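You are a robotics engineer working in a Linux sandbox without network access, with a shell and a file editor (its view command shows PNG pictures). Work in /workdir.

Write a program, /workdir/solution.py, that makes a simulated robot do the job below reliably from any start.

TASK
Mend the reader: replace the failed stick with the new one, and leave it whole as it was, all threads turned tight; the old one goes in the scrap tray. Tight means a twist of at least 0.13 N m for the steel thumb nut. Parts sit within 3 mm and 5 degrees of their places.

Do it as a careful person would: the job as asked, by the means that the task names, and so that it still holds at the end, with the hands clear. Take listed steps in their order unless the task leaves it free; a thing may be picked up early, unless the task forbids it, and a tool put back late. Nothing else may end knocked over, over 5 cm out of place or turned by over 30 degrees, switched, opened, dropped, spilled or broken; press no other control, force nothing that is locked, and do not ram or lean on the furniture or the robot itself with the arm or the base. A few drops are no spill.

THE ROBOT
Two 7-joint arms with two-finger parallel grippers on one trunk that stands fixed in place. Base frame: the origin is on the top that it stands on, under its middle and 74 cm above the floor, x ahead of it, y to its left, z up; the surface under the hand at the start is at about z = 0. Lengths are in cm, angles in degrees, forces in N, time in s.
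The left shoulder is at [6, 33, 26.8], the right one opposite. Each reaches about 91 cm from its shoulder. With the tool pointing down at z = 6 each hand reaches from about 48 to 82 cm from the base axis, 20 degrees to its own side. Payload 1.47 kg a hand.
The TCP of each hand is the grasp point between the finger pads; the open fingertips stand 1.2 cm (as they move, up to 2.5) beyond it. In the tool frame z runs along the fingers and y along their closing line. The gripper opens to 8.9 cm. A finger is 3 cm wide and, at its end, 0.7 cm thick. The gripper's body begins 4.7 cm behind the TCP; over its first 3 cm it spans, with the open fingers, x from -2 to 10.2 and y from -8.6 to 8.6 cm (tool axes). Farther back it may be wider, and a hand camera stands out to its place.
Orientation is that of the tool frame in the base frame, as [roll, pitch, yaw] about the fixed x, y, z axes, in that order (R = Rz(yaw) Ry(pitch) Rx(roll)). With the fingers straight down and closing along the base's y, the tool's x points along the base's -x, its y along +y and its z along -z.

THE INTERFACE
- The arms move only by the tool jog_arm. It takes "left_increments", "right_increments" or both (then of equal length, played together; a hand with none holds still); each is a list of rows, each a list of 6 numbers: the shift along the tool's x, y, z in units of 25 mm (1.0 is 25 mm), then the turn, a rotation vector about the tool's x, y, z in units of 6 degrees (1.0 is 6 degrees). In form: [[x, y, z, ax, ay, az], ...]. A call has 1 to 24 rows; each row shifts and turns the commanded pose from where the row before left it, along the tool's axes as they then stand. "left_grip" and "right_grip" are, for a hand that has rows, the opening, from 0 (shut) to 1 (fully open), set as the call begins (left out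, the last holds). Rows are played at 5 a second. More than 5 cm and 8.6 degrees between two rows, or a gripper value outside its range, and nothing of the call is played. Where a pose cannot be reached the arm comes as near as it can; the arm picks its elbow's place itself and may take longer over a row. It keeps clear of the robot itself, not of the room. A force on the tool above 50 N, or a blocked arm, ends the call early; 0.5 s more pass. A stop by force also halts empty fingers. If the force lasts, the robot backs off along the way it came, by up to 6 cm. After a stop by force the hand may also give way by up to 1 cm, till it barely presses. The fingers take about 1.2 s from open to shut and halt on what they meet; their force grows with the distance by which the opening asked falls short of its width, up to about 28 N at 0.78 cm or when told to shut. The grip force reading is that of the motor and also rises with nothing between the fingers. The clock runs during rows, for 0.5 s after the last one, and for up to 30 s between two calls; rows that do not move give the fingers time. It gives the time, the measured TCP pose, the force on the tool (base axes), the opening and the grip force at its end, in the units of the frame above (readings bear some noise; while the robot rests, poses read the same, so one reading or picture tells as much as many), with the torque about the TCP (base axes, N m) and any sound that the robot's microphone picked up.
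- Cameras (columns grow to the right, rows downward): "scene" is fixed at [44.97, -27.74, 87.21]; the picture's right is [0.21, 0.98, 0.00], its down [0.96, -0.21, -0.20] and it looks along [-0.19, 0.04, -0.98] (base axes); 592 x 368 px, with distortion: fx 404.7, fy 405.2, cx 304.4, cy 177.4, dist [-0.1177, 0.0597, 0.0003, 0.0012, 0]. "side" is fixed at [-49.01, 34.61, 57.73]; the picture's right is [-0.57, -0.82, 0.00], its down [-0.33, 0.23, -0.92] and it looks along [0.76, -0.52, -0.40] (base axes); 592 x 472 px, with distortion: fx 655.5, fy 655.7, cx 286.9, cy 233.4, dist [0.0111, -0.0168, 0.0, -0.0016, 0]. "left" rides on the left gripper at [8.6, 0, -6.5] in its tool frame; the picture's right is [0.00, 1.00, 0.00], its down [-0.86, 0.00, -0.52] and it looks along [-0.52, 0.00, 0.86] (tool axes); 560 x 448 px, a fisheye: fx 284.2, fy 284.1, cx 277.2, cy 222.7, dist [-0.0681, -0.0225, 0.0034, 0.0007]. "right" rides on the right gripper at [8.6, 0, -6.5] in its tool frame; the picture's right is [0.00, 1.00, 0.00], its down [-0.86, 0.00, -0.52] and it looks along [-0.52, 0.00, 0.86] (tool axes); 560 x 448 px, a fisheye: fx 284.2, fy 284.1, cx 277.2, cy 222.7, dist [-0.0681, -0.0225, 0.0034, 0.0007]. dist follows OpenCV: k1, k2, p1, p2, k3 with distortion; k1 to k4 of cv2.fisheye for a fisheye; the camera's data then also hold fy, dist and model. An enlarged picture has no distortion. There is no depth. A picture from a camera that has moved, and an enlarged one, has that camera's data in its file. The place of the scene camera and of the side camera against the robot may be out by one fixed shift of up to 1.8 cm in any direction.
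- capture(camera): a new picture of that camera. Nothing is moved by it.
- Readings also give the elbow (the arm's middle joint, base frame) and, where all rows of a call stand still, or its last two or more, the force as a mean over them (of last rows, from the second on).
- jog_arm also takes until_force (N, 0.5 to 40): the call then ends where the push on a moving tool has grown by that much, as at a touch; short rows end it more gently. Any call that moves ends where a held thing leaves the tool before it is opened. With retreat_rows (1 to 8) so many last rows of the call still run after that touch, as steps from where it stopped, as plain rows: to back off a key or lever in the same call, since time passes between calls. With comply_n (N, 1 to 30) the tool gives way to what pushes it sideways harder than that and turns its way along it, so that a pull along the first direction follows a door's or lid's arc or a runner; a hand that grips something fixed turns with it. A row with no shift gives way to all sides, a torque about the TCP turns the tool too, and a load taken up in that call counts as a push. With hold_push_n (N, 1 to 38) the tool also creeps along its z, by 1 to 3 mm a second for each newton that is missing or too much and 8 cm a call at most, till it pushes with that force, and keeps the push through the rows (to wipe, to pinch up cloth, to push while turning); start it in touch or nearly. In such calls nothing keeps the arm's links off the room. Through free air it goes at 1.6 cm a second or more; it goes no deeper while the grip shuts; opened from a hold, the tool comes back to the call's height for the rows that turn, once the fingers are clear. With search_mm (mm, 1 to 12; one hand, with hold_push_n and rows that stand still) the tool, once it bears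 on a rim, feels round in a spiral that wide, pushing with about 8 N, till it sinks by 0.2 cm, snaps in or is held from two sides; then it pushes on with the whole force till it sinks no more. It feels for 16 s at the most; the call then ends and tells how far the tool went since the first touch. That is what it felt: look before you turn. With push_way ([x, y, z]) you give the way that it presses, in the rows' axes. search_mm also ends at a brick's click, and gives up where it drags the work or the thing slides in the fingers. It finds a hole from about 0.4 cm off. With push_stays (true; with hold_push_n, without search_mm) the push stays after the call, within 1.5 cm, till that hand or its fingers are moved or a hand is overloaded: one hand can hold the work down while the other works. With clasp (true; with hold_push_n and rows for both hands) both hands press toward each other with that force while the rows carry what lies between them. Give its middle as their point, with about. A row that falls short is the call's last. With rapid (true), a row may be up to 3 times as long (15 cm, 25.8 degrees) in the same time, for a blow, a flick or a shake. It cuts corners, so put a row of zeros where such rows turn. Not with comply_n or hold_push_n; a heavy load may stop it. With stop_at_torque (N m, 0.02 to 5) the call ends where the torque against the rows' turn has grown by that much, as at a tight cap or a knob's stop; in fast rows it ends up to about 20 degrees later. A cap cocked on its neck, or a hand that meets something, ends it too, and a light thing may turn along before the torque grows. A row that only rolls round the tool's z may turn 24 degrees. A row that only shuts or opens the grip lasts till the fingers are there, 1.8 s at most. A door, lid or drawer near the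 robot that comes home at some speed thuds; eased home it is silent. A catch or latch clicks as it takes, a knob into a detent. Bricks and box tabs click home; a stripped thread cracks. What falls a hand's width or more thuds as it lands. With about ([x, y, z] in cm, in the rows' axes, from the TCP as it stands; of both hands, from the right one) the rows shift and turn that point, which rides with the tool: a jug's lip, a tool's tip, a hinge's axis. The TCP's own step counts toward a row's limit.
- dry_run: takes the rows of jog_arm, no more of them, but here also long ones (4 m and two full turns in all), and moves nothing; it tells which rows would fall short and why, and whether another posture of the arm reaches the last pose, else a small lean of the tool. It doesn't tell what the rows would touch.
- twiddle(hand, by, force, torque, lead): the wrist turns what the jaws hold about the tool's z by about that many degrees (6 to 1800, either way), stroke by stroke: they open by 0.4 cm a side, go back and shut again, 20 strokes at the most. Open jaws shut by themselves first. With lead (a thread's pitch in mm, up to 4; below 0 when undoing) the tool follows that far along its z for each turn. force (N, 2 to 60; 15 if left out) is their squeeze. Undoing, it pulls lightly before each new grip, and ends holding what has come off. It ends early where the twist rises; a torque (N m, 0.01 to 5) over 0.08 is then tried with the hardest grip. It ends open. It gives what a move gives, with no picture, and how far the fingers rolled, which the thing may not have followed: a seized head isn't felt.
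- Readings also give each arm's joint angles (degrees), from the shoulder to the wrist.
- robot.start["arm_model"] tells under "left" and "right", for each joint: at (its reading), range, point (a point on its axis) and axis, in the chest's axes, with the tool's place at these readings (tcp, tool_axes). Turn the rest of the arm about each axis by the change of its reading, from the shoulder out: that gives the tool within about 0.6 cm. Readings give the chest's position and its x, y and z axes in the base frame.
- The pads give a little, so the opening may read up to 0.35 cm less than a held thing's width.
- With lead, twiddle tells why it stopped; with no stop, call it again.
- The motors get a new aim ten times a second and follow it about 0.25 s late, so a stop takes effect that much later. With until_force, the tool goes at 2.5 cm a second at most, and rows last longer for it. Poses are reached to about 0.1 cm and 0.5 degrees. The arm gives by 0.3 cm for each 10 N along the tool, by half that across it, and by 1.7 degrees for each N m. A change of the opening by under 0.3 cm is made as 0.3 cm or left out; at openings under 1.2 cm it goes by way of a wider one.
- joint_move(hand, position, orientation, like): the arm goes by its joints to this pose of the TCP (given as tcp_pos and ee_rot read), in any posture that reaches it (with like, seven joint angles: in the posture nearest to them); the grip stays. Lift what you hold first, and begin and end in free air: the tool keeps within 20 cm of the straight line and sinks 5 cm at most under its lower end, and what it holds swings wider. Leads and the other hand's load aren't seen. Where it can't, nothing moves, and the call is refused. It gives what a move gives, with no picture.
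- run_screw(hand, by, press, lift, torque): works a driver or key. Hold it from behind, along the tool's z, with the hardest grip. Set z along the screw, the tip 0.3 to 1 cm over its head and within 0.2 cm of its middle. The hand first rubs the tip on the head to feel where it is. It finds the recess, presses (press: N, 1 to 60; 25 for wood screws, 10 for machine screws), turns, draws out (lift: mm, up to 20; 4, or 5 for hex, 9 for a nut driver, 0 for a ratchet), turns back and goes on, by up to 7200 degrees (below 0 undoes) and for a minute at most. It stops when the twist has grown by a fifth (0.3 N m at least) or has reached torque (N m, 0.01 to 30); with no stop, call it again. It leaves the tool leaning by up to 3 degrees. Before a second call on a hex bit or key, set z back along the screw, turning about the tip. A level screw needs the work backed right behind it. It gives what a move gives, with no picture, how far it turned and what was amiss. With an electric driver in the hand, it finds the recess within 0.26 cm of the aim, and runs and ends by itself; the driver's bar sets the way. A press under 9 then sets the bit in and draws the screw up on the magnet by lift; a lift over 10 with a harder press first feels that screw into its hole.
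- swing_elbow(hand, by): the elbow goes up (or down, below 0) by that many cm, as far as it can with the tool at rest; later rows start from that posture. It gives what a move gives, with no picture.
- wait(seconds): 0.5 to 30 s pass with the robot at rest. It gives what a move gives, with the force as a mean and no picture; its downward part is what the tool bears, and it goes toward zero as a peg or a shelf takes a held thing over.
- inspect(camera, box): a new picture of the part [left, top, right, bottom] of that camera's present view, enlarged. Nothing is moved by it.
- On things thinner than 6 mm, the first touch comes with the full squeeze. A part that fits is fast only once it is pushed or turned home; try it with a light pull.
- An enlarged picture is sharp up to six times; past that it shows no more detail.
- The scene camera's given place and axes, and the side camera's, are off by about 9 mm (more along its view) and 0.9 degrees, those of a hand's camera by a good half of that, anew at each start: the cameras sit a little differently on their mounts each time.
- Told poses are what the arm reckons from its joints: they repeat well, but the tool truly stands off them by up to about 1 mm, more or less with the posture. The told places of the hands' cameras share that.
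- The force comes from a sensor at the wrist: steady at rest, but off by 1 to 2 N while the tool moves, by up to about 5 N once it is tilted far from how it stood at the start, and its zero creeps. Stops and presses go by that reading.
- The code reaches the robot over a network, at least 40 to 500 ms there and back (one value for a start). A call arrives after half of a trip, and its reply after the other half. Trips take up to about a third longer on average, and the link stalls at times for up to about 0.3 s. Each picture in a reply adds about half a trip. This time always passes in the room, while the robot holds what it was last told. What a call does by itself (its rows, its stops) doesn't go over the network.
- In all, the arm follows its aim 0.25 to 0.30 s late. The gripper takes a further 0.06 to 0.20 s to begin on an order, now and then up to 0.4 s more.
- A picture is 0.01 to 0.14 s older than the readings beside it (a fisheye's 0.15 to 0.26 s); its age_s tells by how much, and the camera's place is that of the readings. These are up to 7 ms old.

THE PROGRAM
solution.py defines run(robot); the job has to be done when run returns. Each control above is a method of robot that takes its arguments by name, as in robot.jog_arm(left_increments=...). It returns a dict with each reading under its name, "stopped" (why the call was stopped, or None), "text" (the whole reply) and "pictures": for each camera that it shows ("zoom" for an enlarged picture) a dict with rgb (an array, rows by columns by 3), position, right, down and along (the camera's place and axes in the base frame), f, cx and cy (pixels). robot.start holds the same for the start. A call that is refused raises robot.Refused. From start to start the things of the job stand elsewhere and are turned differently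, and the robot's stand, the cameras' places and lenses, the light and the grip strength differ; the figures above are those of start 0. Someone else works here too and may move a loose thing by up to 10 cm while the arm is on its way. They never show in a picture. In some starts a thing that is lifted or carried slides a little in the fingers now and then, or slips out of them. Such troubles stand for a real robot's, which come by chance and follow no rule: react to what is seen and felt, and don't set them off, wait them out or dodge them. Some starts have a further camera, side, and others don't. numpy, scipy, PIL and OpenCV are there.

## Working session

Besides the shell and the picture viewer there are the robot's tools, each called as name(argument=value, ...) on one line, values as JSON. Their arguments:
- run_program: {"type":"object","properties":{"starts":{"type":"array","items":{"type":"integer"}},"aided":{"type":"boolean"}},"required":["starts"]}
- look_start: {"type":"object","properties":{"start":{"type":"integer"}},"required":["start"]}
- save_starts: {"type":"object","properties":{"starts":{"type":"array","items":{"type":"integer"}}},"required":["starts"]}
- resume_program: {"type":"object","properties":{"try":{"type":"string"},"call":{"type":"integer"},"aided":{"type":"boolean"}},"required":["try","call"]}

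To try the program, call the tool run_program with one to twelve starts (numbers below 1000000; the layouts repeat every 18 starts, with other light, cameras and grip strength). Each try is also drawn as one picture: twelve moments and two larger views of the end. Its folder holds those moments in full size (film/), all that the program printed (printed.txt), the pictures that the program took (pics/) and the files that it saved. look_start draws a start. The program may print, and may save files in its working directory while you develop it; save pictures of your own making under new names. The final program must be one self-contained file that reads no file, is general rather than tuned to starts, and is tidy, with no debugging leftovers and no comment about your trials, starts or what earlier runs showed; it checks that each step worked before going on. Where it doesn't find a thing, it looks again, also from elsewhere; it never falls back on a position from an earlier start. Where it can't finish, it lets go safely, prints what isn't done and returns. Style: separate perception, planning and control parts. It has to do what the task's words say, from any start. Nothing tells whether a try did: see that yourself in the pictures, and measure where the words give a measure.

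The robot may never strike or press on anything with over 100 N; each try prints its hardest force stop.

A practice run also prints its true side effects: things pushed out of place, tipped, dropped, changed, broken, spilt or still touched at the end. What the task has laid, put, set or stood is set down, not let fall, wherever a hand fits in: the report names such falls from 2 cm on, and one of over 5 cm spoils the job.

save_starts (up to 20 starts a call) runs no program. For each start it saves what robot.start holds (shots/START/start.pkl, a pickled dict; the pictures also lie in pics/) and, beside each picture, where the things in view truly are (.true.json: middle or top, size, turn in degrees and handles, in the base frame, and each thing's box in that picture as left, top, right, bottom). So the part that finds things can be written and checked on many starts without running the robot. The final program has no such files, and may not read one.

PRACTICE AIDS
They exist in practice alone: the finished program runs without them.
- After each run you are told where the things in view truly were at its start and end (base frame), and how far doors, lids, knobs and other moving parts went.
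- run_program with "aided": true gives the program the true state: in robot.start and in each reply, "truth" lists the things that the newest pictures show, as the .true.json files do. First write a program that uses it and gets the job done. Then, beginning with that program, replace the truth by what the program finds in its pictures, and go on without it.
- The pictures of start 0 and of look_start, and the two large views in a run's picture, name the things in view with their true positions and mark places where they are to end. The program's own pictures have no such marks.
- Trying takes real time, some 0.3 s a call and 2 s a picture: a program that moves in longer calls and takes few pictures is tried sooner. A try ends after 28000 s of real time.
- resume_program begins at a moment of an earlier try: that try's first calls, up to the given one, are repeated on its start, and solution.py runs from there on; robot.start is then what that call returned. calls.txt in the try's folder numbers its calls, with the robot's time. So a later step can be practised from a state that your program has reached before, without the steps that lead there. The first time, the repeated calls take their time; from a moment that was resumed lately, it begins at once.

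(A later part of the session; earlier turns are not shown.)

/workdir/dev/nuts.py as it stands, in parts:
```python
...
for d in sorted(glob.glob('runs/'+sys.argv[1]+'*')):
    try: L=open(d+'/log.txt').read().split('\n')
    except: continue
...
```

```bash
cd /workdir && cat dev/offline.py; sed -n '/^def plug_shape/,/^def /p;/^SHAPES/,$p' src/10_parts.py; grep -h "REFIT .* on \(left\|right\)" runs/03[3-9]*/log.txt | wc -l;  grep "REFIT .* on \(left\|right\)" runs/03[3-9]*/log.txt | awk '{for(i=1;i<=NF;i++) if($i=="rating" && $(i+1)<0.86) print}' | sed 's/runs\///; s/\/log.txt//; s/  */ /g' | cut -c1-170
```

```text
import sys,pickle,time,glob
for f in sorted(glob.glob('/workdir/src/[0-3]*.py')): exec(compile(open(f).read(),f,'exec'))
sys.path.insert(0,'/workdir/dev'); from truth import things
np.set_printoptions(precision=2,suppress=True,linewidth=170)
def sheet(ims,cols,out='/workdir/dev/m.png'):
    h=max(i.shape[0] for i in ims); w=max(i.shape[1] for i in ims)
    ims=[np.pad(i,((0,h-i.shape[0]),(0,w-i.shape[1]),(0,0))) for i in ims]
    while len(ims)%cols: ims.append(np.zeros_like(ims[0]))
    cv2.imwrite(out,np.vstack([np.hstack(ims[i:i+cols]) for i in range(0,len(ims),cols)]))
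def start(i): return pickle.load(open(f'/workdir/shots/{i}/start.pkl','rb'))
def true_world(i):
    T={t['name']:t for t in things(i)}; w=World()
    c=lambda n:T[n].get('centre',T[n].get('top'))[:2]
    w.put('reader',flat(*c('reader base'),0,T['reader base']['yaw']))
    for n in SEATS:
        if n!='new stick': w.put(n,SEATS[n],'reader')
    w.put('tray',flat(*c('scrap tray'),0,T['scrap tray']['yaw']))
    w.put('new stick',flat(*c('new stick'),0,T['new stick']['yaw']-90)@shift(0.28))
    return w
def draw(view,shape,pose,k=1.6,name=''):
    o=Outline(view,shape,pose,3); im=cv2.resize(view.rgb[:,:,::-1],None,fx=k,fy=k,interpolation=cv2.INTER_CUBIC)
    if len(o.points):
        e,s=o.nearest_edges(np.zeros(len(o.points)),1.5)
        for p,ee,ss in zip(o.pixels,e,s):
            cv2.circle(im,tuple(int(v) for v in ((p+.5)*k-.5)*16),20,(0,255,0) if abs(ee)<1 and ss>.35 else (0,0,255),-1,cv2.LINE_AA,4)
    cv2.putText(im,name,(3,14),0,.5,(0,255,255),1)
    return im
def plug_shape():
    shape = Shape(PLUG_HEIGHT, 0, spacing=0.1)
    for z, radius, weight in ((PLUG_HEIGHT, 0.68, 0.5), (1.135, 0.74, 0.5), (0, 0.74, 0.5), (-PIN_LENGTH, 0.14, 0.3)):
        shape.circle(0, 0, z, radius, weight)
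    shape.block(polygon(0, 0, 0.67), 1.135, PLUG_HEIGHT - 0.01)
    shape.rod(0, 0, 0.74, 0, 1.13)
    shape.rod(0, 0, 0.25, -0.55, 0, 0.5)
    shape.block(polygon(0, 0, 0.13), -PIN_LENGTH, -0.55)
    shape.paint("yellow", (-0.3, 0, 0.3), (-0.3, 0, 0.3), PLUG_HEIGHT)
    return shape


def fallen_nut_shape():
SHAPES = {"reader": base_shape(), "heat sink": sink_shape(), "hood": hood_shape(), "plug": plug_shape(),
          "first nut": nut_shape(), "second nut": nut_shape(), "tray": tray_shape(),
          "old stick": stick_shape("red"), "new stick": stick_shape("green")}


def aslant(name, lean):
    """A round part that leans by this angle about its y, with a rim on the table."""
    radius, height = (0.75, PLUG_HEIGHT) if name == "plug" else (1.06, NUT_HEIGHT)
    sine, cosine = np.abs([np.sin(np.radians(lean)), np.cos(np.radians(lean))])
    return shift(z=radius * sine + height / 2 * cosine) @ turn(y=lean) @ shift(z=-height / 2)


UPRIGHT = np.eye(4)
FALLEN_SHAPES = {**SHAPES, "plug": fallen_plug_shape(), **dict.fromkeys(NUTS, fallen_nut_shape())}
RESTS = {**dict.fromkeys(SHAPES, [UPRIGHT]),        # the ways in which a part may lie after a fall
         **{nut: [UPRIGHT, aslant(nut, -90)] for nut in NUTS},
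         "plug": [UPRIGHT, aslant("plug", -90), aslant("plug", 180)]}


def finger_reach(opening):
    """How far the fingertips stand beyond the TCP."""
    return np.sqrt(5.5 ** 2 - (opening / 2 - 0.9) ** 2) - 3.0


def hand_boxes(opening):
    """The hand as boxes (x, y, z) in the tool frame: four for the fingers, then the rest."""
    tip, half = finger_reach(opening), opening / 2
    knuckle = 5.3 + 0.38 * opening
    boxes = []
    for side in (-1, 1):
        boxes.append(((-1.6, 1.6), sorted((side * half, side * (half + 0.75))), (tip - 4.7, tip)))
        boxes.append(((-0.9, 0.9), sorted((side * half, side * (half + 1.6))), (tip - 4.7, tip - 1.15)))
    return boxes + [((-1.8, 1.8), (-half - 2.2, half + 2.2), (-5.0, tip - 3.8)),
                    ((-1.8, 1.8), (-knuckle, knuckle), (-8.5, -4.0)),
                    ((-2.9, 2.9), (-5.2, 5.2), (-8.5, -4.7)),
                    ((-3.8, 3.8), (-5.3, 5.3), (-18.5, -8.5)),
                    ((-5.7, -3.4), (-2.2, 2.2), (-12.7, -8.5)),
                    ((3.8, 8.0), (-0.6, 0.6), (-14.0, -8.5)),
                    ((7.4, 11.2), (-1.8, 1.8), (-10.5, -6.8)),
                    ((-3.9, 3.9), (-3.9, 3.9), (-29.5, -18.5))]


def hand_solids(tool, opening):
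    return [Solid.box(*box).moved(tool) for box in hand_boxes(opening)]


def box_edges(box, spacing):
    """Points along a box's edges."""
    axes = [np.linspace(low, high, int((high - low) / spacing) + 2) for low, high in box]
    grid = np.array(list(itertools.product(*axes)))
    return grid[sum(np.isin(grid[:, k], box[k]) * 1 for k in range(3)) >= 2]


def finger_points(opening):
    return np.vstack([box_edges(box, 0.35) for box in hand_boxes(opening)[:4]])


def hand_points(opening):
    return np.vstack([box_edges(box, 1.2) for box in hand_boxes(opening)])
474
033_start25: 621 1124.5 REFIT plug on left True rating 0.82 moved [-0.08 -0. 0.21 0. -0.7 0. ] ERR [-0.11 0.14 -0.09] yaw -35.4 tilt 2
033_start25: 647 1162.0 REFIT plug on left True rating 0.84 moved [ 0. -0. 0.01 0. -0.42 -0. ] ERR [-0.06 0.08 -0.07] yaw -36.3 tilt 3
033_start28: 318 542.5 REFIT hood on right True rating 0.83 moved [ 0.03 -0.01 -0. 0.02 0.12 -0.13] ERR [ 0.01 -0.01 0.07] yaw 0.5 tilt 0
033_start29: 592 997.5 REFIT plug on right True rating 0.68 moved [-0.1 -0. 0. 0. 1.38 -0. ] ERR [ 0.01 -0.02 0.08] yaw -9.1 tilt 2
033_start31: 346 740.6 REFIT heat sink on left True rating 0.85 moved [-0.06 0.01 0.11 -0. -0.61 -0.1 ] ERR [-0.04 -0.05 -0.02] yaw -0.2 tilt 0
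033_start34: 664 1203.6 REFIT plug on left True rating 0.77 moved [-0.02 0. -0.05 -0. 2.6 -0. ] ERR [ 0.1 -0.06 -0.03] yaw 20.3 tilt 0
034_start43: 380 700.3 REFIT plug on left True rating 0.85 moved [-0.01 0.01 -0.03 -0.02 5.15 -0. ] ERR [-0.08 -0.1 -0.01] yaw -0.2 tilt 5
034_start43: 542 994.3 REFIT plug on left True rating 0.85 moved [ 0.02 -0.01 -0.01 0.01 0.37 -0. ] ERR [-0.06 0.05 0.05] yaw -0.6 tilt 0
034_start44: 173 335.0 REFIT first nut on left True rating 0.83 moved [ 0.07 -0. -0.12 0.01 0.36 0. ] ERR [-0.03 0.19 -0.13] yaw 85.3 tilt 0
034_start44: 550 1056.0 REFIT plug on left True rating 0.78 moved [-0.06 0. 0.12 -0. -1.26 0. ] ERR [-0.04 0.16 0.17] yaw 28.1 tilt 0
034_start45: 412 816.8 REFIT plug on left True rating 0.81 moved [-0.12 0.01 -0.07 -0. 0.23 0. ] ERR [-0.11 -0.06 0.1 ] yaw -28.0 tilt 0
034_start46: 378 662.7 REFIT plug on left True rating 0.83 moved [-0.02 0. -0.06 -0.02 4.57 -0. ] ERR [0.01 0.1 0.03] yaw -18.0 tilt 5
034_start46: 660 1141.9 REFIT first nut on right False rating 0.38 moved [-0.01 0. -0.01 0. 0.07 -0. ] ERR [ 0.04 -0.01 -0. ] yaw 66.2 tilt 90
034_start46: 661 1141.9 REFIT first nut on right False rating 0.46 moved [ 0.09 -0. -0.18 0. 4.93 -0. ] ERR [0.19 0.08 0.15] yaw -89.0 tilt 90
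034_start46: 692 1202.0 REFIT first nut on right False rating 0.42 moved [ 0. 0. -0.05 -0. 1.03 -0. ] ERR [-0.01 -0.01 0.03] yaw 80.8 tilt 90
034_start46: 693 1202.0 REFIT first nut on right False rating 0.42 moved [-0.03 -0. -0.05 0. 2.56 -0. ] ERR [-0.01 -0. 0.01] yaw 86.0 tilt 90
034_start47: 381 698.4 REFIT plug on left True rating 0.74 moved [-0.03 0. -0.02 -0.03 5.98 -0. ] ERR [-0.1 0.1 -0.02] yaw -0.1 tilt 7
034_start48: 315 578.3 REFIT hood on right True rating 0.81 moved [-0.02 0.01 0.04 0.01 0.02 -0.17] ERR [ 0.02 0.05 -0.02] yaw 0.3 tilt 0
034_start48: 399 737.6 REFIT plug on left True rating 0.80 moved [-0.05 0. -0.08 0.01 6.72 0. ] ERR [-0.1 0.01 -0.02] yaw -0.0 tilt 7
034_start50: 535 958.2 REFIT plug on left True rating 0.81 moved [ 0.02 0. 0. -0.01 -0.68 0. ] ERR [-0.04 -0. 0.07] yaw -0.5 tilt 0
034_start51: 637 1343.1 REFIT heat sink on left False rating 0.25 moved [ 0.35 0. -0.3 0. 2.61 -0.02] ERR [0.98 0.6 1.28] yaw 8.2 tilt 31
034_start51: 638 1343.1 REFIT heat sink on left False rating 0.29 moved [ 0.25 -0. -0.6 0. 0.14 0. ] ERR [0.9 0.5 0.98] yaw 8.3 tilt 31
034_start51: 663 1395.3 REFIT heat sink on left False rating 0.29 moved [ 0.23 -0.01 0.1 -0.01 2. -0.05] ERR [0.51 1.07 1.94] yaw -9.1 tilt 30
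034_start51: 664 1395.3 REFIT heat sink on left False rating 0.23 moved [ 0.28 -0. 0.25 -0. 3.49 -0.02] ERR [0.56 1.12 2.1 ] yaw -9.1 tilt 30
034_start51: 704 1481.7 REFIT heat sink on left False rating 0.18 moved [-0.32 0. 0.06 -0. -5.14 0.03] ERR [0.97 0.99 1.31] yaw 4.3 tilt 7
034_start51: 705 1481.7 REFIT heat sink on left False rating 0.32 moved [-1.04 0.01 1.09 0. 0.35 0.06] ERR [0.6 0.48 2.34] yaw 4.3 tilt 7
034_start52: 373 671.7 REFIT plug on left True rating 0.69 moved [-0.05 -0.01 0.01 0.01 0.39 -0. ] ERR [0.04 0.04 0.08] yaw -0.5 tilt 4
034_start52: 532 957.3 REFIT plug on left True rating 0.77 moved [-0.01 -0. 0.08 -0.01 -0.98 0. ] ERR [-0. 0.06 0.12] yaw -28.5 tilt 0
034_start53: 382 679.9 REFIT plug on left True rating 0.80 moved [-0.06 0.02 0. -0.01 5.86 -0. ] ERR [0.02 0.08 0.07] yaw 0.2 tilt 6
037_start36: 393 800.9 REFIT plug on left True rating 0.74 moved [-0.06 -0. -0.07 0.03 5.57 0. ] ERR [-0.05 -0.02 -0.01] yaw 0.4 tilt 6
037_start38: 400 771.9 REFIT plug on right True rating 0.71 moved [ 0.06 0. 0.06 0. -4.89 -0. ] ERR [-0.01 -0.06 0.07] yaw 0.1 tilt 11
037_start38: 548 1043.9 REFIT plug on left True rating 0.79 moved [-0. -0.01 -0.02 0.01 0.42 0. ] ERR [ 0.01 -0.01 0.03] yaw 89.9 tilt 0
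037_start39: 390 767.8 REFIT plug on left True rating 0.79 moved [-0.06 0. -0.06 -0.01 3.41 -0. ] ERR [-0.05 -0.02 -0.01] yaw -0.8 tilt 5
037_start39: 578 1153.3 REFIT plug on left True rating 0.81 moved [ 0.09 -0.02 -0.07 0.02 -0.23 0. ] ERR [-0.03 -0.03 0.06] yaw 59.7 tilt 90
037_start39: 633 1295.7 REFIT plug on left True rating 0.64 moved [ 0.02 -0. 0.01 0.02 -0.31 -0. ] ERR [-0.05 -0.02 0.05] yaw -81.7 tilt 1
037_start39: 700 1426.2 REFIT hood on left True rating 0.80 moved [ 0.03 -0.01 -0.03 0.04 -0.1 -0.01] ERR [-0.01 -0. 0.03] yaw -0.2 tilt 0
037_start40: 386 684.2 REFIT plug on left True rating 0.77 moved [ 0.05 0.01 -0.01 -0.03 3.15 -0. ] ERR [0.07 0.09 0.03] yaw -0.5 tilt 4
037_start40: 585 1084.2 REFIT plug on right True rating 0.85 moved [ 0.12 0.01 0.07 0.01 -0.52 -0. ] ERR [-0.02 0.02 0.13] yaw 0.3 tilt 0
037_start41: 348 714.1 REFIT heat sink on left True rating 0.62 moved [ 0.03 0. 0.17 0.01 2.93 -0.01] ERR [0.07 0.02 0.06] yaw -0.0 tilt 6
037_start41: 404 844.7 REFIT plug on left True rating 0.58 moved [-0.09 0.01 -0.03 -0.02 4.36 -0. ] ERR [ 0.01 -0.07 0.06] yaw -0.8 tilt 5
037_start41: 647 1370.4 REFIT plug on right True rating 0.80 moved [-0.11 0. 0.12 -0.01 -0.17 0. ] ERR [0.04 0.16 0.22] yaw 87.7 tilt 0
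037_start60: 380 704.2 REFIT plug on left True rating 0.77 moved [-0.04 0.01 -0.02 -0. 7.16 0. ] ERR [-0.04 -0.06 0.04] yaw 1.7 tilt 8
037_start60: 791 1479.3 REFIT second nut on right True rating 0.71 moved [-0.09 -0.01 -0.1 0.01 0.74 0. ] ERR [-0.05 0.06 -0.04] yaw 5.9 tilt 177
037_start64: 471 860.2 REFIT plug on left True rating 0.65 moved [-0.16 -0.01 -0.04 0.01 0.45 -0. ] ERR [0.16 0.01 0.01] yaw -17.1 tilt 1
037_start64: 540 983.3 REFIT old stick on left True rating 0.66 moved [-0.2 0. 0.27 -0.04 0.91 0.09] ERR [-0.04 0.15 0.24] yaw -0.2 tilt 90
037_start64: 558 1010.4 REFIT new stick on left True rating 0.85 moved [-0.14 0.01 0.14 0.01 1.78 0. ] ERR [0.01 0.21 0.14] yaw 0.5 tilt 90
037_start67: 190 364.8 REFIT first nut on right False rating 0.35 moved [ 0.04 -0. 0.12 0.01 -4.89 -0. ] ERR [ 0.22 0.26 -0.27] yaw 76.7 tilt 31
037_start67: 427 783.9 REFIT plug on left True rating 0.67 moved [ 0.32 0. -0.19 -0. 6.11 -0. ] ERR [-0.26 0.45 -0.16] yaw -0.0 tilt 11
037_start67: 596 1118.8 REFIT plug on right True rating 0.82 moved [-0.12 0.01 0.06 -0.01 2.23 0. ] ERR [0.06 0.04 0.11] yaw 29.5 tilt 0
037_start67: 648 1207.1 REFIT hood on right True rating 0.82 moved [ 0.03 0.02 -0.01 -0.05 0.13 -0.1 ] ERR [ 0.01 -0.02 -0.04] yaw -0.3 tilt 0
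037_start69: 418 790.4 REFIT plug on left True rating 0.72 moved [-0.13 0. -0. -0. 3.71 -0. ] ERR [-0.04 -0.04 0.16] yaw -0.4 tilt 4
037_start69: 621 1171.6 REFIT heat sink on left False rating 0.38 moved [ 0.17 0. -0.33 -0. 4.6 0.02] ERR [0.94 0.57 1.23] yaw 8.3 tilt 32
037_start69: 622 1171.6 REFIT heat sink on left False rating 0.36 moved [ 0.16 0.01 -0.5 0. 3.01 0.06] ERR [0.91 0.54 1.06] yaw 8.4 tilt 32
037_start70: 391 717.5 REFIT plug on left True rating 0.79 moved [ 0.03 0.01 -0.02 -0.03 -0.02 -0. ] ERR [-0.02 -0.06 0.08] yaw -0.7 tilt 1
037_start70: 545 1001.8 REFIT plug on left True rating 0.74 moved [ 0.03 0.01 -0.01 -0.02 -0.84 -0. ] ERR [ 0.06 -0.09 0.03] yaw -30.6 tilt 0
039_start113: 311 662.3 REFIT hood on left True rating 0.85 moved [-0.05 -0. 0.02 0. 0.16 -0.07] ERR [ 0.05 -0.03 -0.03] yaw 0.3 tilt 0
039_start113: 384 832.2 REFIT plug on left True rating 0.68 moved [-0.13 0. 0.03 -0. 2.64 -0. ] ERR [ 0.04 -0.02 0.06] yaw -0.9 tilt 5
039_start113: 525 1199.6 REFIT old stick on right True rating 0.72 moved [ 0.05 0.01 0.04 -0.02 1.03 -0.01] ERR [0.05 0.02 0.03] yaw 0.2 tilt 90
039_start116: 205 374.9 REFIT first nut on left True rating 0.81 moved [ 0.03 0.02 -0.03 -0.04 0.89 -0. ] ERR [-0.08 0.08 -0.01] yaw 85.3 tilt 0
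039_start116: 330 591.3 REFIT second nut on left True rating 0.72 moved [-0.02 -0.01 -0.02 0.02 -0.71 -0. ] ERR [-0.16 -0.03 -0.01] yaw 83.5 tilt 0
039_start116: 423 772.0 REFIT plug on left True rating 0.76 moved [-0.07 -0. 0.09 0.02 3.6 0. ] ERR [ 0.1 -0.09 0.06] yaw -23.7 tilt 3
039_start116: 822 1503.1 REFIT second nut on left True rating 0.71 moved [ 0.01 0.01 0.01 -0.03 0.94 -0. ] ERR [ 0.05 -0.02 -0.05] yaw 49.6 tilt 0
039_start117: 330 634.7 REFIT hood on right False rating 0.39 moved [ 0.26 -0.02 0.01 0.05 2.02 -0.06] ERR [-0.28 -0.1 0.14] yaw 1.7 tilt 8
039_start117: 331 634.7 REFIT hood on right False rating 0.47 moved [ 0.01 -0.01 0.61 0.02 10.81 -0.08] ERR [-0.34 -0.11 0.72] yaw 1.7 tilt 8
039_start119: 381 760.3 REFIT plug on left True rating 0.79 moved [ 0.04 0. -0.05 0.01 3.54 0. ] ERR [0.06 0.08 0.04] yaw -0.3 tilt 4
039_start119: 530 1065.3 REFIT plug on left True rating 0.82 moved [-0. 0. 0. -0.01 0.39 -0. ] ERR [-0.07 0.07 0.05] yaw 30.0 tilt 0
039_start121: 444 860.6 REFIT plug on left True rating 0.80 moved [ 0.01 -0.01 0.28 0.02 5.91 0. ] ERR [-0.16 -0.25 0.39] yaw -24.1 tilt 12
039_start121: 488 932.0 REFIT plug on left True rating 0.67 moved [ 0.34 -0.01 0.17 0. -6.58 0. ] ERR [-0.79 -0.66 0.23] yaw -23.1 tilt 41
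039_start122: 382 733.5 REFIT plug on left True rating 0.73 moved [ 0.03 0.01 -0.05 -0.02 4.49 -0. ] ERR [ 0.07 -0.08 -0.04] yaw 16.2 tilt 5
039_start123: 408 874.9 REFIT plug on left True rating 0.72 moved [-0.05 -0. -0.03 -0.01 1.49 -0. ] ERR [ 0.03 -0.05 0.07] yaw -0.2 tilt 3
039_start123: 605 1301.6 REFIT heat sink on left False rating 0.51 moved [-0.36 0. -0.08 0. -1.13 0. ] ERR [-0.28 -0.39 0.22] yaw 0.2 tilt 18
039_start124: 171 330.2 REFIT first nut on right True rating 0.77 moved [ 0. -0.01 -0.04 0.02 -0.79 -0. ] ERR [-0.03 -0.04 -0.03] yaw 81.3 tilt 0
039_start124: 380 707.2 REFIT plug on left True rating 0.76 moved [ 0.12 -0. -0.13 -0.01 0.46 -0. ] ERR [ 0.04 -0.18 -0.05] yaw -0.7 tilt 4
039_start124: 532 993.9 REFIT plug on left True rating 0.73 moved [-0.03 0.01 -0.03 0. 0.27 0. ] ERR [-0.02 -0.02 0.02] yaw -30.7 tilt 1
039_start125: 389 680.5 REFIT plug on left True rating 0.83 moved [ 0.04 0.01 -0.03 -0.01 5.46 -0. ] ERR [-0.06 0.03 0.03] yaw -0.4 tilt 6
```

```bash
cd /workdir; ls; wc -l src/*.py; cat src/00_head.py src/10_parts.py
```

```text
dev
pics
probes
runs
shots
solution.py
src
src_v31
src_v33
src_v34
src_v37
src_v39
start0
   176 src/00_head.py
   275 src/10_parts.py
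   250 src/20_vision.py
   242 src/25_search.py
   133 src/27_world.py
    99 src/30_arms.py
   257 src/33_planner.py
   180 src/36_grasps.py
   257 src/40_arm.py
   217 src/43_scout.py
   281 src/46_handler.py
   387 src/50_job.py
  2754 total
"""Mends the M.2 stick reader: takes it apart, swaps the stick and builds it up again.

Lengths are in cm, angles in degrees, forces in N.  Poses are 4 x 4 matrices in the
robot's base frame.  The file has five parts: geometry, part models, perception,
planning and control; the job itself is at the end.
"""
import collections
import contextlib
import copy
import functools
import itertools

import cv2
import numpy as np
from scipy.spatial.transform import Rotation

HANDS = ("left", "right")


class Failure(Exception):
    """A step did not work."""


class Unreachable(Failure):
    """No hand gets to a pose."""


class Dropped(Failure):
    """A part has left the fingers, or the place where it was put."""


def other_hand(hand):
    return HANDS[hand == "left"]


# ======================================================================================
# Geometry
# ======================================================================================

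def shift(x=0.0, y=0.0, z=0.0):
    pose = np.eye(4)
    pose[:3, 3] = x, y, z
    return pose


def turn(x=0.0, y=0.0, z=0.0):
    """The pose of a rotation vector given in degrees."""
    pose = np.eye(4)
    pose[:3, :3] = Rotation.from_rotvec(np.radians([x, y, z])).as_matrix()
    return pose


def flat(x, y, z, yaw):
    return shift(x, y, z) @ turn(z=yaw)


def nudge(pose, step):
    """The pose moved by [x, y, z, ax, ay, az] along and about its own axes."""
    return pose @ shift(*step[:3]) @ turn(*step[3:])


def inverse(pose):
    back = np.eye(4)
    back[:3, :3] = pose[:3, :3].T
    back[:3, 3] = -pose[:3, :3].T @ pose[:3, 3]
    return back


def between(start, end):
    """The step that nudges one pose into another."""
    change = inverse(start) @ end
    return np.r_[change[:3, 3], np.degrees(Rotation.from_matrix(change[:3, :3]).as_rotvec())]


def apart(first, second):
    """Distance and angle between two poses."""
    step = between(first, second)
    return np.linalg.norm(step[:3]), np.linalg.norm(step[3:])


def carry(pose, points):
    return np.asarray(points, float) @ pose[:3, :3].T + pose[:3, 3]


def place_of(pose):
    return pose[:3, 3].copy()


def yaw_of(pose):
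    return np.degrees(np.arctan2(pose[1, 0], pose[0, 0]))


def lean_of(pose):
    """Angle between the pose's z and the vertical."""
    return np.degrees(np.arccos(np.clip(pose[2, 2], -1, 1)))


def levelled(pose):
    """The pose set upright on the table."""
    return flat(*place_of(pose)[:2], 0, yaw_of(pose))


def raised(pose, height):
    return shift(z=height) @ pose


def wrap(angle):
    return (angle + 180) % 360 - 180


def unit(vectors):
    return vectors / np.maximum(np.linalg.norm(vectors, axis=-1, keepdims=True), 1e-9)


def pointing_down(azimuth, tilt=0.0):
    """A tool with its camera toward the azimuth; tilt > 0 leans the wrist to that side."""
    return turn(z=azimuth) @ turn(y=tilt) @ turn(x=180)


def rectangle(x0, x1, half):
    return np.array([[x0, -half], [x1, -half], [x1, half], [x0, half]], float)


def polygon(x, y, radius, sides=16, phase=0.0):
    angles = np.radians(phase) + np.arange(sides) * 2 * np.pi / sides
    return np.c_[x + radius * np.cos(angles), y + radius * np.sin(angles)]


class Solid:
    """A convex body, as the half spaces normal . point <= offset."""

    def __init__(self, normals, offsets):
        self.normals, self.offsets = normals, offsets

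    @classmethod
    def prism(cls, outline, bottom, top):
        sides = np.roll(outline, -1, 0) - outline
        normals = unit(np.c_[sides[:, 1], -sides[:, 0], np.zeros(len(sides))])
        offsets = (normals[:, :2] * outline).sum(1)
        return cls(np.vstack([normals, [0, 0, 1], [0, 0, -1]]), np.r_[offsets, top, -bottom])

    @classmethod
    def box(cls, x, y, z):
        return cls(np.vstack([np.eye(3), -np.eye(3)]),
                   np.array([x[1], y[1], z[1], -x[0], -y[0], -z[0]], float))

    def moved(self, pose):
        normals = self.normals @ pose[:3, :3].T
        return Solid(normals, self.offsets + normals @ pose[:3, 3])

    def grown(self, margin):
        return Solid(self.normals, self.offsets + margin)

    def distance(self, points):
        """A lower bound of each point's distance; below 0 inside."""
        return (points @ self.normals.T - self.offsets).max(-1)

    def hides(self, points, eye):
        """Whether the body lies between each point and the eye."""
        near = points @ self.normals.T - self.offsets + 0.004
        far = self.normals @ eye - self.offsets + 0.004
        slope = far - near
        crossing = -near / np.where(np.abs(slope) < 1e-9, 1e-9, slope)
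        enters = np.where(slope < 0, crossing, 0).max(1)
        leaves = np.where(slope >= 0, crossing, 1).min(1)
        return np.maximum(enters, 0) < np.minimum(leaves, 1)


class Ball:
    def __init__(self, middle, radius):
        self.middle, self.radius = middle, radius

    def hides(self, points, eye):
        """Whether the ball lies on the line from each point to the eye."""
        toward = self.middle - eye
        return unit(points - eye) @ toward > np.sqrt(max(toward @ toward - self.radius ** 2, 0))
# ======================================================================================
# Part models.  Each part's frame lies under its middle, x along it; the reader's x
# points to the socket.
# ======================================================================================

STUD_X, STUD_TOP, PLATE_TOP = 8.0, 3.9, 1.2
NUTS = ("first nut", "second nut")
SEATS = {"old stick": shift(0.6, 0, 1.4), "new stick": shift(0.6, 0, 1.4), "plug": shift(-4.2, 0, 1.62),
         "heat sink": shift(z=2.2), "hood": shift(z=2.6),
         "first nut": shift(-STUD_X, 0, 2.9), "second nut": shift(STUD_X, 0, 2.9)}
THREAD_LENGTH = 0.5     # a nut that has run off its thread rests this much above its seat
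PLUG_PROUD = 0.16       # a plug that has not snapped in stands this much above its seat
STICK_TRAVEL = 0.57     # a stick lifts out this far behind its seat
NUT_HEIGHT, STICK_HEIGHT, PLUG_HEIGHT, PIN_LENGTH, TRAY_FLOOR = 1.1, 0.8, 1.225, 0.8, 0.4


class Shape:
    """What the cameras can see of a part: edges, round rods, solids and coloured spots.

    face: the height of the face by which it is best known from above.
    repeat: the turn after which it looks the same, 0 for a round part.
    echoes: shifts along x that bring some of its edges onto others.
    telltales: the colours without which it is something else.
    """

    def __init__(self, face, repeat, spacing=0.2, echoes=(), telltales=()):
        self.face, self.repeat, self.spacing, self.echoes, self.telltales = face, repeat, spacing, echoes, telltales
        self.points, self.tangents, self.weights = np.zeros((0, 3)), np.zeros((0, 3)), np.zeros(0)
        self.rods, self.blocks, self.solids, self.spots = [], [], [], {}

    @property
    def radius(self):
        return np.linalg.norm(self.points[:, :2], axis=1).max()

    def _add(self, points, tangents, weight):
        self.points = np.vstack([self.points, points])
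        self.tangents = np.vstack([self.tangents, tangents])
        self.weights = np.r_[self.weights, np.full(len(points), weight)]

    def line(self, start, end, weight=1.0, trim=0.1):
        start, end = np.array(start, float), np.array(end, float)
        length, way = np.linalg.norm(end - start), unit(end - start)
        count = max(2, round((length - 2 * trim) / self.spacing))
        steps = trim + (np.arange(count) + 0.5) / count * (length - 2 * trim)
        self._add(start + steps[:, None] * way, np.tile(way, (count, 1)), weight)

    def loop(self, outline, z, weight=1.0, trim=0.1, sides=None):
        for side in range(len(outline)) if sides is None else sides:
            self.line([*outline[side], z], [*outline[(side + 1) % len(outline)], z], weight, trim)

    def circle(self, x, y, z, radius, weight=1.0):
        ring = polygon(0, 0, 1, max(16, round(2 * np.pi * radius / self.spacing)), 4)
        self._add(np.c_[[x, y] + radius * ring, np.full(len(ring), z)],
                  np.c_[-ring[:, 1], ring[:, 0], np.zeros(len(ring))], weight)

    def rod(self, x, y, radius, bottom, top, weight=1.0):
        self.rods.append((np.array([x, y]), radius, bottom, top, weight))
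        self.block(polygon(x, y, radius - 0.005), bottom, top)

    def block(self, outline, bottom, top):
        self.blocks.append((outline, bottom, top))
        self.solids.append(Solid.prism(outline, bottom, top))

    def slab(self, outline, bottom, top, trim=0.1):
        self.loop(outline, top, trim=trim)
        self.block(outline, bottom, top)

    def add_spots(self, colour, spots):
        self.spots[colour] = np.vstack([self.spots.get(colour, np.zeros((0, 3))), spots])

    def paint(self, colour, xs, ys, z):
        self.add_spots(colour, list(itertools.product(xs, ys, [z])))

    def paint_round(self, colour, radius, z):
        self.add_spots(colour, np.c_[polygon(0, 0, radius + 0.02, 8), np.full(8, z)])

    def corners(self):
        return np.vstack([np.c_[outline, np.full(len(outline), z)]
                          for outline, bottom, top in self.blocks for z in (bottom, top)])

    def edges_for(self, eye):
        """All edge points with their tangents and weights; a rod's sides depend on the eye."""
        points, tangents, weights = [self.points], [self.tangents], [self.weights]
        for middle, radius, bottom, top, weight in self.rods:
            toward = eye[:2] - middle
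            if weight and np.linalg.norm(toward) > 4 * radius:
                heights = np.linspace(bottom + 0.1, top - 0.1, 8)
                for side in (-1, 1):
                    angle = np.arctan2(toward[1], toward[0]) + side * np.arccos(radius / np.linalg.norm(toward))
                    foot = middle + radius * np.array([np.cos(angle), np.sin(angle)])
                    points.append(np.c_[np.tile(foot, (8, 1)), heights])
                    tangents.append(np.tile([0.0, 0.0, 1.0], (8, 1)))
                    weights.append(np.full(8, weight))
        return np.vstack(points), np.vstack(tangents), np.concatenate(weights)

    def add(self, other, pose):
        """Takes in another shape that stands upright at this pose."""
        rotation, (x, y, z) = pose[:2, :2].T, place_of(pose)
        self.points = np.vstack([self.points, carry(pose, other.points)])
        self.tangents = np.vstack([self.tangents, other.tangents @ pose[:3, :3].T])
        self.weights = np.r_[self.weights, other.weights]
        self.rods += [(middle @ rotation + [x, y], radius, bottom + z, top + z, weight)
                      for middle, radius, bottom, top, weight in other.rods]
        for outline, bottom, top in other.blocks:
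            self.block(outline @ rotation + [x, y], bottom + z, top + z)
        for colour, spots in other.spots.items():
            self.add_spots(colour, carry(pose, spots))
        if other.radius > self.radius / 2 and other.face + z > self.face:
            self.face, self.repeat = other.face + z, min(self.repeat, other.repeat)


def base_shape():
    shape = Shape(PLATE_TOP, 360)
    shape.slab(rectangle(-9.4, 9.4, 3.3), 0, PLATE_TOP - 0.01)
    shape.loop(rectangle(-3.4, 6.6, 2.4), PLATE_TOP)
    shape.slab(rectangle(4.0, 4.8, 1.3), PLATE_TOP, 1.92)
    shape.paint("blue", np.linspace(-2.5, 6, 6), (-1.9, 1.9), PLATE_TOP)
    shape.paint("grey", np.linspace(-8.5, 8.5, 6), (-2.85, 2.85), PLATE_TOP)
    for x in (-STUD_X, STUD_X):
        shape.slab(polygon(x, 0, 0.6, 6, 30), PLATE_TOP, 2.2, trim=0.05)
        shape.rod(x, 0, 0.25, 2.2, STUD_TOP - 0.15)
        shape.block(polygon(x, 0, 0.17), STUD_TOP - 0.15, STUD_TOP)
    return shape


def sink_shape():
    shape = Shape(0.4, 180)
    shape.slab(rectangle(-9, 9, 2.2), 0, 0.4, trim=0.25)
    shape.loop(rectangle(-9, 9, 2.2), 0, 0.3, trim=0.25)
    shape.loop(rectangle(-3.1, 3.1, 2.15), 1.7, 0.5, sides=(0, 2))
    shape.block(rectangle(-3.1, 3.1, 2.15), 0.4, 1.7)
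    for side in (-1, 1):
        shape.circle(side * STUD_X, 0, 0.4, 0.295)
        shape.circle(side * 4.2, 0, 0.4, 0.85)
    shape.paint("grey", (-7, -6, 6, 7), (-1.5, 1.5), 0.4)
    return shape


def hood_shape():
    shape = Shape(2.4, 180)
    shape.slab(rectangle(-5.55, 5.55, 2.4), 0, 2.4, trim=0.2)
    shape.loop(rectangle(-2, 2, 2), 2.4)
    shape.slab(rectangle(-9, 9, 1.4), 0, 0.3, trim=0.2)
    shape.loop(rectangle(-9, 9, 1.4), 0, 0.3, trim=0.2)
    for side in (-1, 1):
        shape.circle(side * STUD_X, 0, 0.3, 0.295)
    shape.paint("blue", (-4.8, -3.8, -2.8, 2.8, 3.8, 4.8), (-1.6, 0, 1.6), 2.4)
    shape.paint("dark", (-1.3, 0, 1.3), (-1.3, 0, 1.3), 2.4)
    return shape


def nut_shape():
    shape = Shape(NUT_HEIGHT, 0, spacing=0.1)
    shape.circle(0, 0, NUT_HEIGHT, 1.02, 0.5)
    shape.circle(0, 0, NUT_HEIGHT, 0.28)
    shape.block(polygon(0, 0, 1.0), 0, NUT_HEIGHT)
    shape.paint("grey", (-0.5, 0.5), (-0.5, 0.5), NUT_HEIGHT)
    return shape


def plug_shape():
    shape = Shape(PLUG_HEIGHT, 0, spacing=0.1)
    for z, radius, weight in ((PLUG_HEIGHT, 0.68, 0.5), (1.135, 0.74, 0.5), (0, 0.74, 0.5), (-PIN_LENGTH, 0.14, 0.3)):
        shape.circle(0, 0, z, radius, weight)
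    shape.block(polygon(0, 0, 0.67), 1.135, PLUG_HEIGHT - 0.01)
    shape.rod(0, 0, 0.74, 0, 1.13)
    shape.rod(0, 0, 0.25, -0.55, 0, 0.5)
    shape.block(polygon(0, 0, 0.13), -PIN_LENGTH, -0.55)
    shape.paint("yellow", (-0.3, 0, 0.3), (-0.3, 0, 0.3), PLUG_HEIGHT)
    return shape


def fallen_nut_shape():
    shape = Shape(NUT_HEIGHT, 0, spacing=0.1)
    shape.rod(0, 0, 1.06, 0.08, NUT_HEIGHT - 0.08)
    shape.block(polygon(0, 0, 0.95), 0, NUT_HEIGHT)
    for z, paint in ((0, -0.04), (NUT_HEIGHT, NUT_HEIGHT)):
        shape.circle(0, 0, z, 1.02, 0.5)
        shape.circle(0, 0, z, 0.28)
        shape.paint("grey", (-0.5, 0.5), (-0.5, 0.5), paint)
    return shape


def fallen_plug_shape():
    shape = plug_shape()
    for radius, z in ((0.75, 0.3), (0.75, 0.9), (0.25, -0.5)):
        shape.paint_round("yellow", radius, z)
    return shape


def stick_shape(label):
    shape = Shape(STICK_HEIGHT, 360, spacing=0.15, echoes=(-0.8, -0.4, 0.4, 0.8), telltales=(label, "copper"))
    shape.slab(rectangle(-3.37, 3.4, 1.1), 0, STICK_HEIGHT - 0.01)
    shape.loop(rectangle(-3.0, 3.0, 0.95), STICK_HEIGHT - 0.01)
    shape.loop(rectangle(-4.38, -3.37, 1.1), 0.22, 2.2, sides=(0, 2, 3))      # only the ends show which way it lies
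    shape.loop(rectangle(3.4, 3.82, 0.95), 0.22, 2.2, sides=(0, 1, 2))
    shape.block(rectangle(-4.38, -3.37, 1.1), 0.1, 0.22)
    shape.block(rectangle(3.4, 3.82, 0.95), 0.1, 0.22)
    shape.paint(label, (-2.75, 2.75), (-0.6, 0, 0.6), STICK_HEIGHT)
    shape.paint("copper", (-3.2, 3.2), (-0.6, 0, 0.6), STICK_HEIGHT)
    shape.paint("green", (-4.2, -3.9), (-0.7, 0, 0.7), 0.22)
    return shape


def tray_shape():
    shape = Shape(2.2, 180, spacing=0.3)
    shape.loop(rectangle(-6.5, 6.5, 3.75), 2.2, trim=1.0)
    shape.block(rectangle(-6.3, 6.3, 3.55), 0, TRAY_FLOOR)
    for side in (-1, 1):
        shape.block(rectangle(-6.4, 6.4, 0.15) + [0, side * 3.5], 0, 2.1)
        shape.block(rectangle(-0.15, 0.15, 3.6) + [side * 6.25, 0], 0, 2.1)
    shape.paint("red", np.linspace(-5.5, 5.5, 6), (-2.8, 2.8), 2.2)
    shape.paint("red", (-5.5, 5.5), (-1, 1), 2.2)
    return shape


SHAPES = {"reader": base_shape(), "heat sink": sink_shape(), "hood": hood_shape(), "plug": plug_shape(),
          "first nut": nut_shape(), "second nut": nut_shape(), "tray": tray_shape(),
          "old stick": stick_shape("red"), "new stick": stick_shape("green")}


def aslant(name, lean):
    """A round part that leans by this angle about its y, with a rim on the table."""
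    radius, height = (0.75, PLUG_HEIGHT) if name == "plug" else (1.06, NUT_HEIGHT)
    sine, cosine = np.abs([np.sin(np.radians(lean)), np.cos(np.radians(lean))])
    return shift(z=radius * sine + height / 2 * cosine) @ turn(y=lean) @ shift(z=-height / 2)


UPRIGHT = np.eye(4)
FALLEN_SHAPES = {**SHAPES, "plug": fallen_plug_shape(), **dict.fromkeys(NUTS, fallen_nut_shape())}
RESTS = {**dict.fromkeys(SHAPES, [UPRIGHT]),        # the ways in which a part may lie after a fall
         **{nut: [UPRIGHT, aslant(nut, -90)] for nut in NUTS},
         "plug": [UPRIGHT, aslant("plug", -90), aslant("plug", 180)]}


def finger_reach(opening):
    """How far the fingertips stand beyond the TCP."""
    return np.sqrt(5.5 ** 2 - (opening / 2 - 0.9) ** 2) - 3.0


def hand_boxes(opening):
    """The hand as boxes (x, y, z) in the tool frame: four for the fingers, then the rest."""
    tip, half = finger_reach(opening), opening / 2
    knuckle = 5.3 + 0.38 * opening
    boxes = []
    for side in (-1, 1):
        boxes.append(((-1.6, 1.6), sorted((side * half, side * (half + 0.75))), (tip - 4.7, tip)))
        boxes.append(((-0.9, 0.9), sorted((side * half, side * (half + 1.6))), (tip - 4.7, tip - 1.15)))
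    return boxes + [((-1.8, 1.8), (-half - 2.2, half + 2.2), (-5.0, tip - 3.8)),
                    ((-1.8, 1.8), (-knuckle, knuckle), (-8.5, -4.0)),
                    ((-2.9, 2.9), (-5.2, 5.2), (-8.5, -4.7)),
                    ((-3.8, 3.8), (-5.3, 5.3), (-18.5, -8.5)),
                    ((-5.7, -3.4), (-2.2, 2.2), (-12.7, -8.5)),
                    ((3.8, 8.0), (-0.6, 0.6), (-14.0, -8.5)),
                    ((7.4, 11.2), (-1.8, 1.8), (-10.5, -6.8)),
                    ((-3.9, 3.9), (-3.9, 3.9), (-29.5, -18.5))]


def hand_solids(tool, opening):
    return [Solid.box(*box).moved(tool) for box in hand_boxes(opening)]


def box_edges(box, spacing):
    """Points along a box's edges."""
    axes = [np.linspace(low, high, int((high - low) / spacing) + 2) for low, high in box]
    grid = np.array(list(itertools.product(*axes)))
    return grid[sum(np.isin(grid[:, k], box[k]) * 1 for k in range(3)) >= 2]


def finger_points(opening):
    return np.vstack([box_edges(box, 0.35) for box in hand_boxes(opening)[:4]])


def hand_points(opening):
    return np.vstack([box_edges(box, 1.2) for box in hand_boxes(opening)])
```

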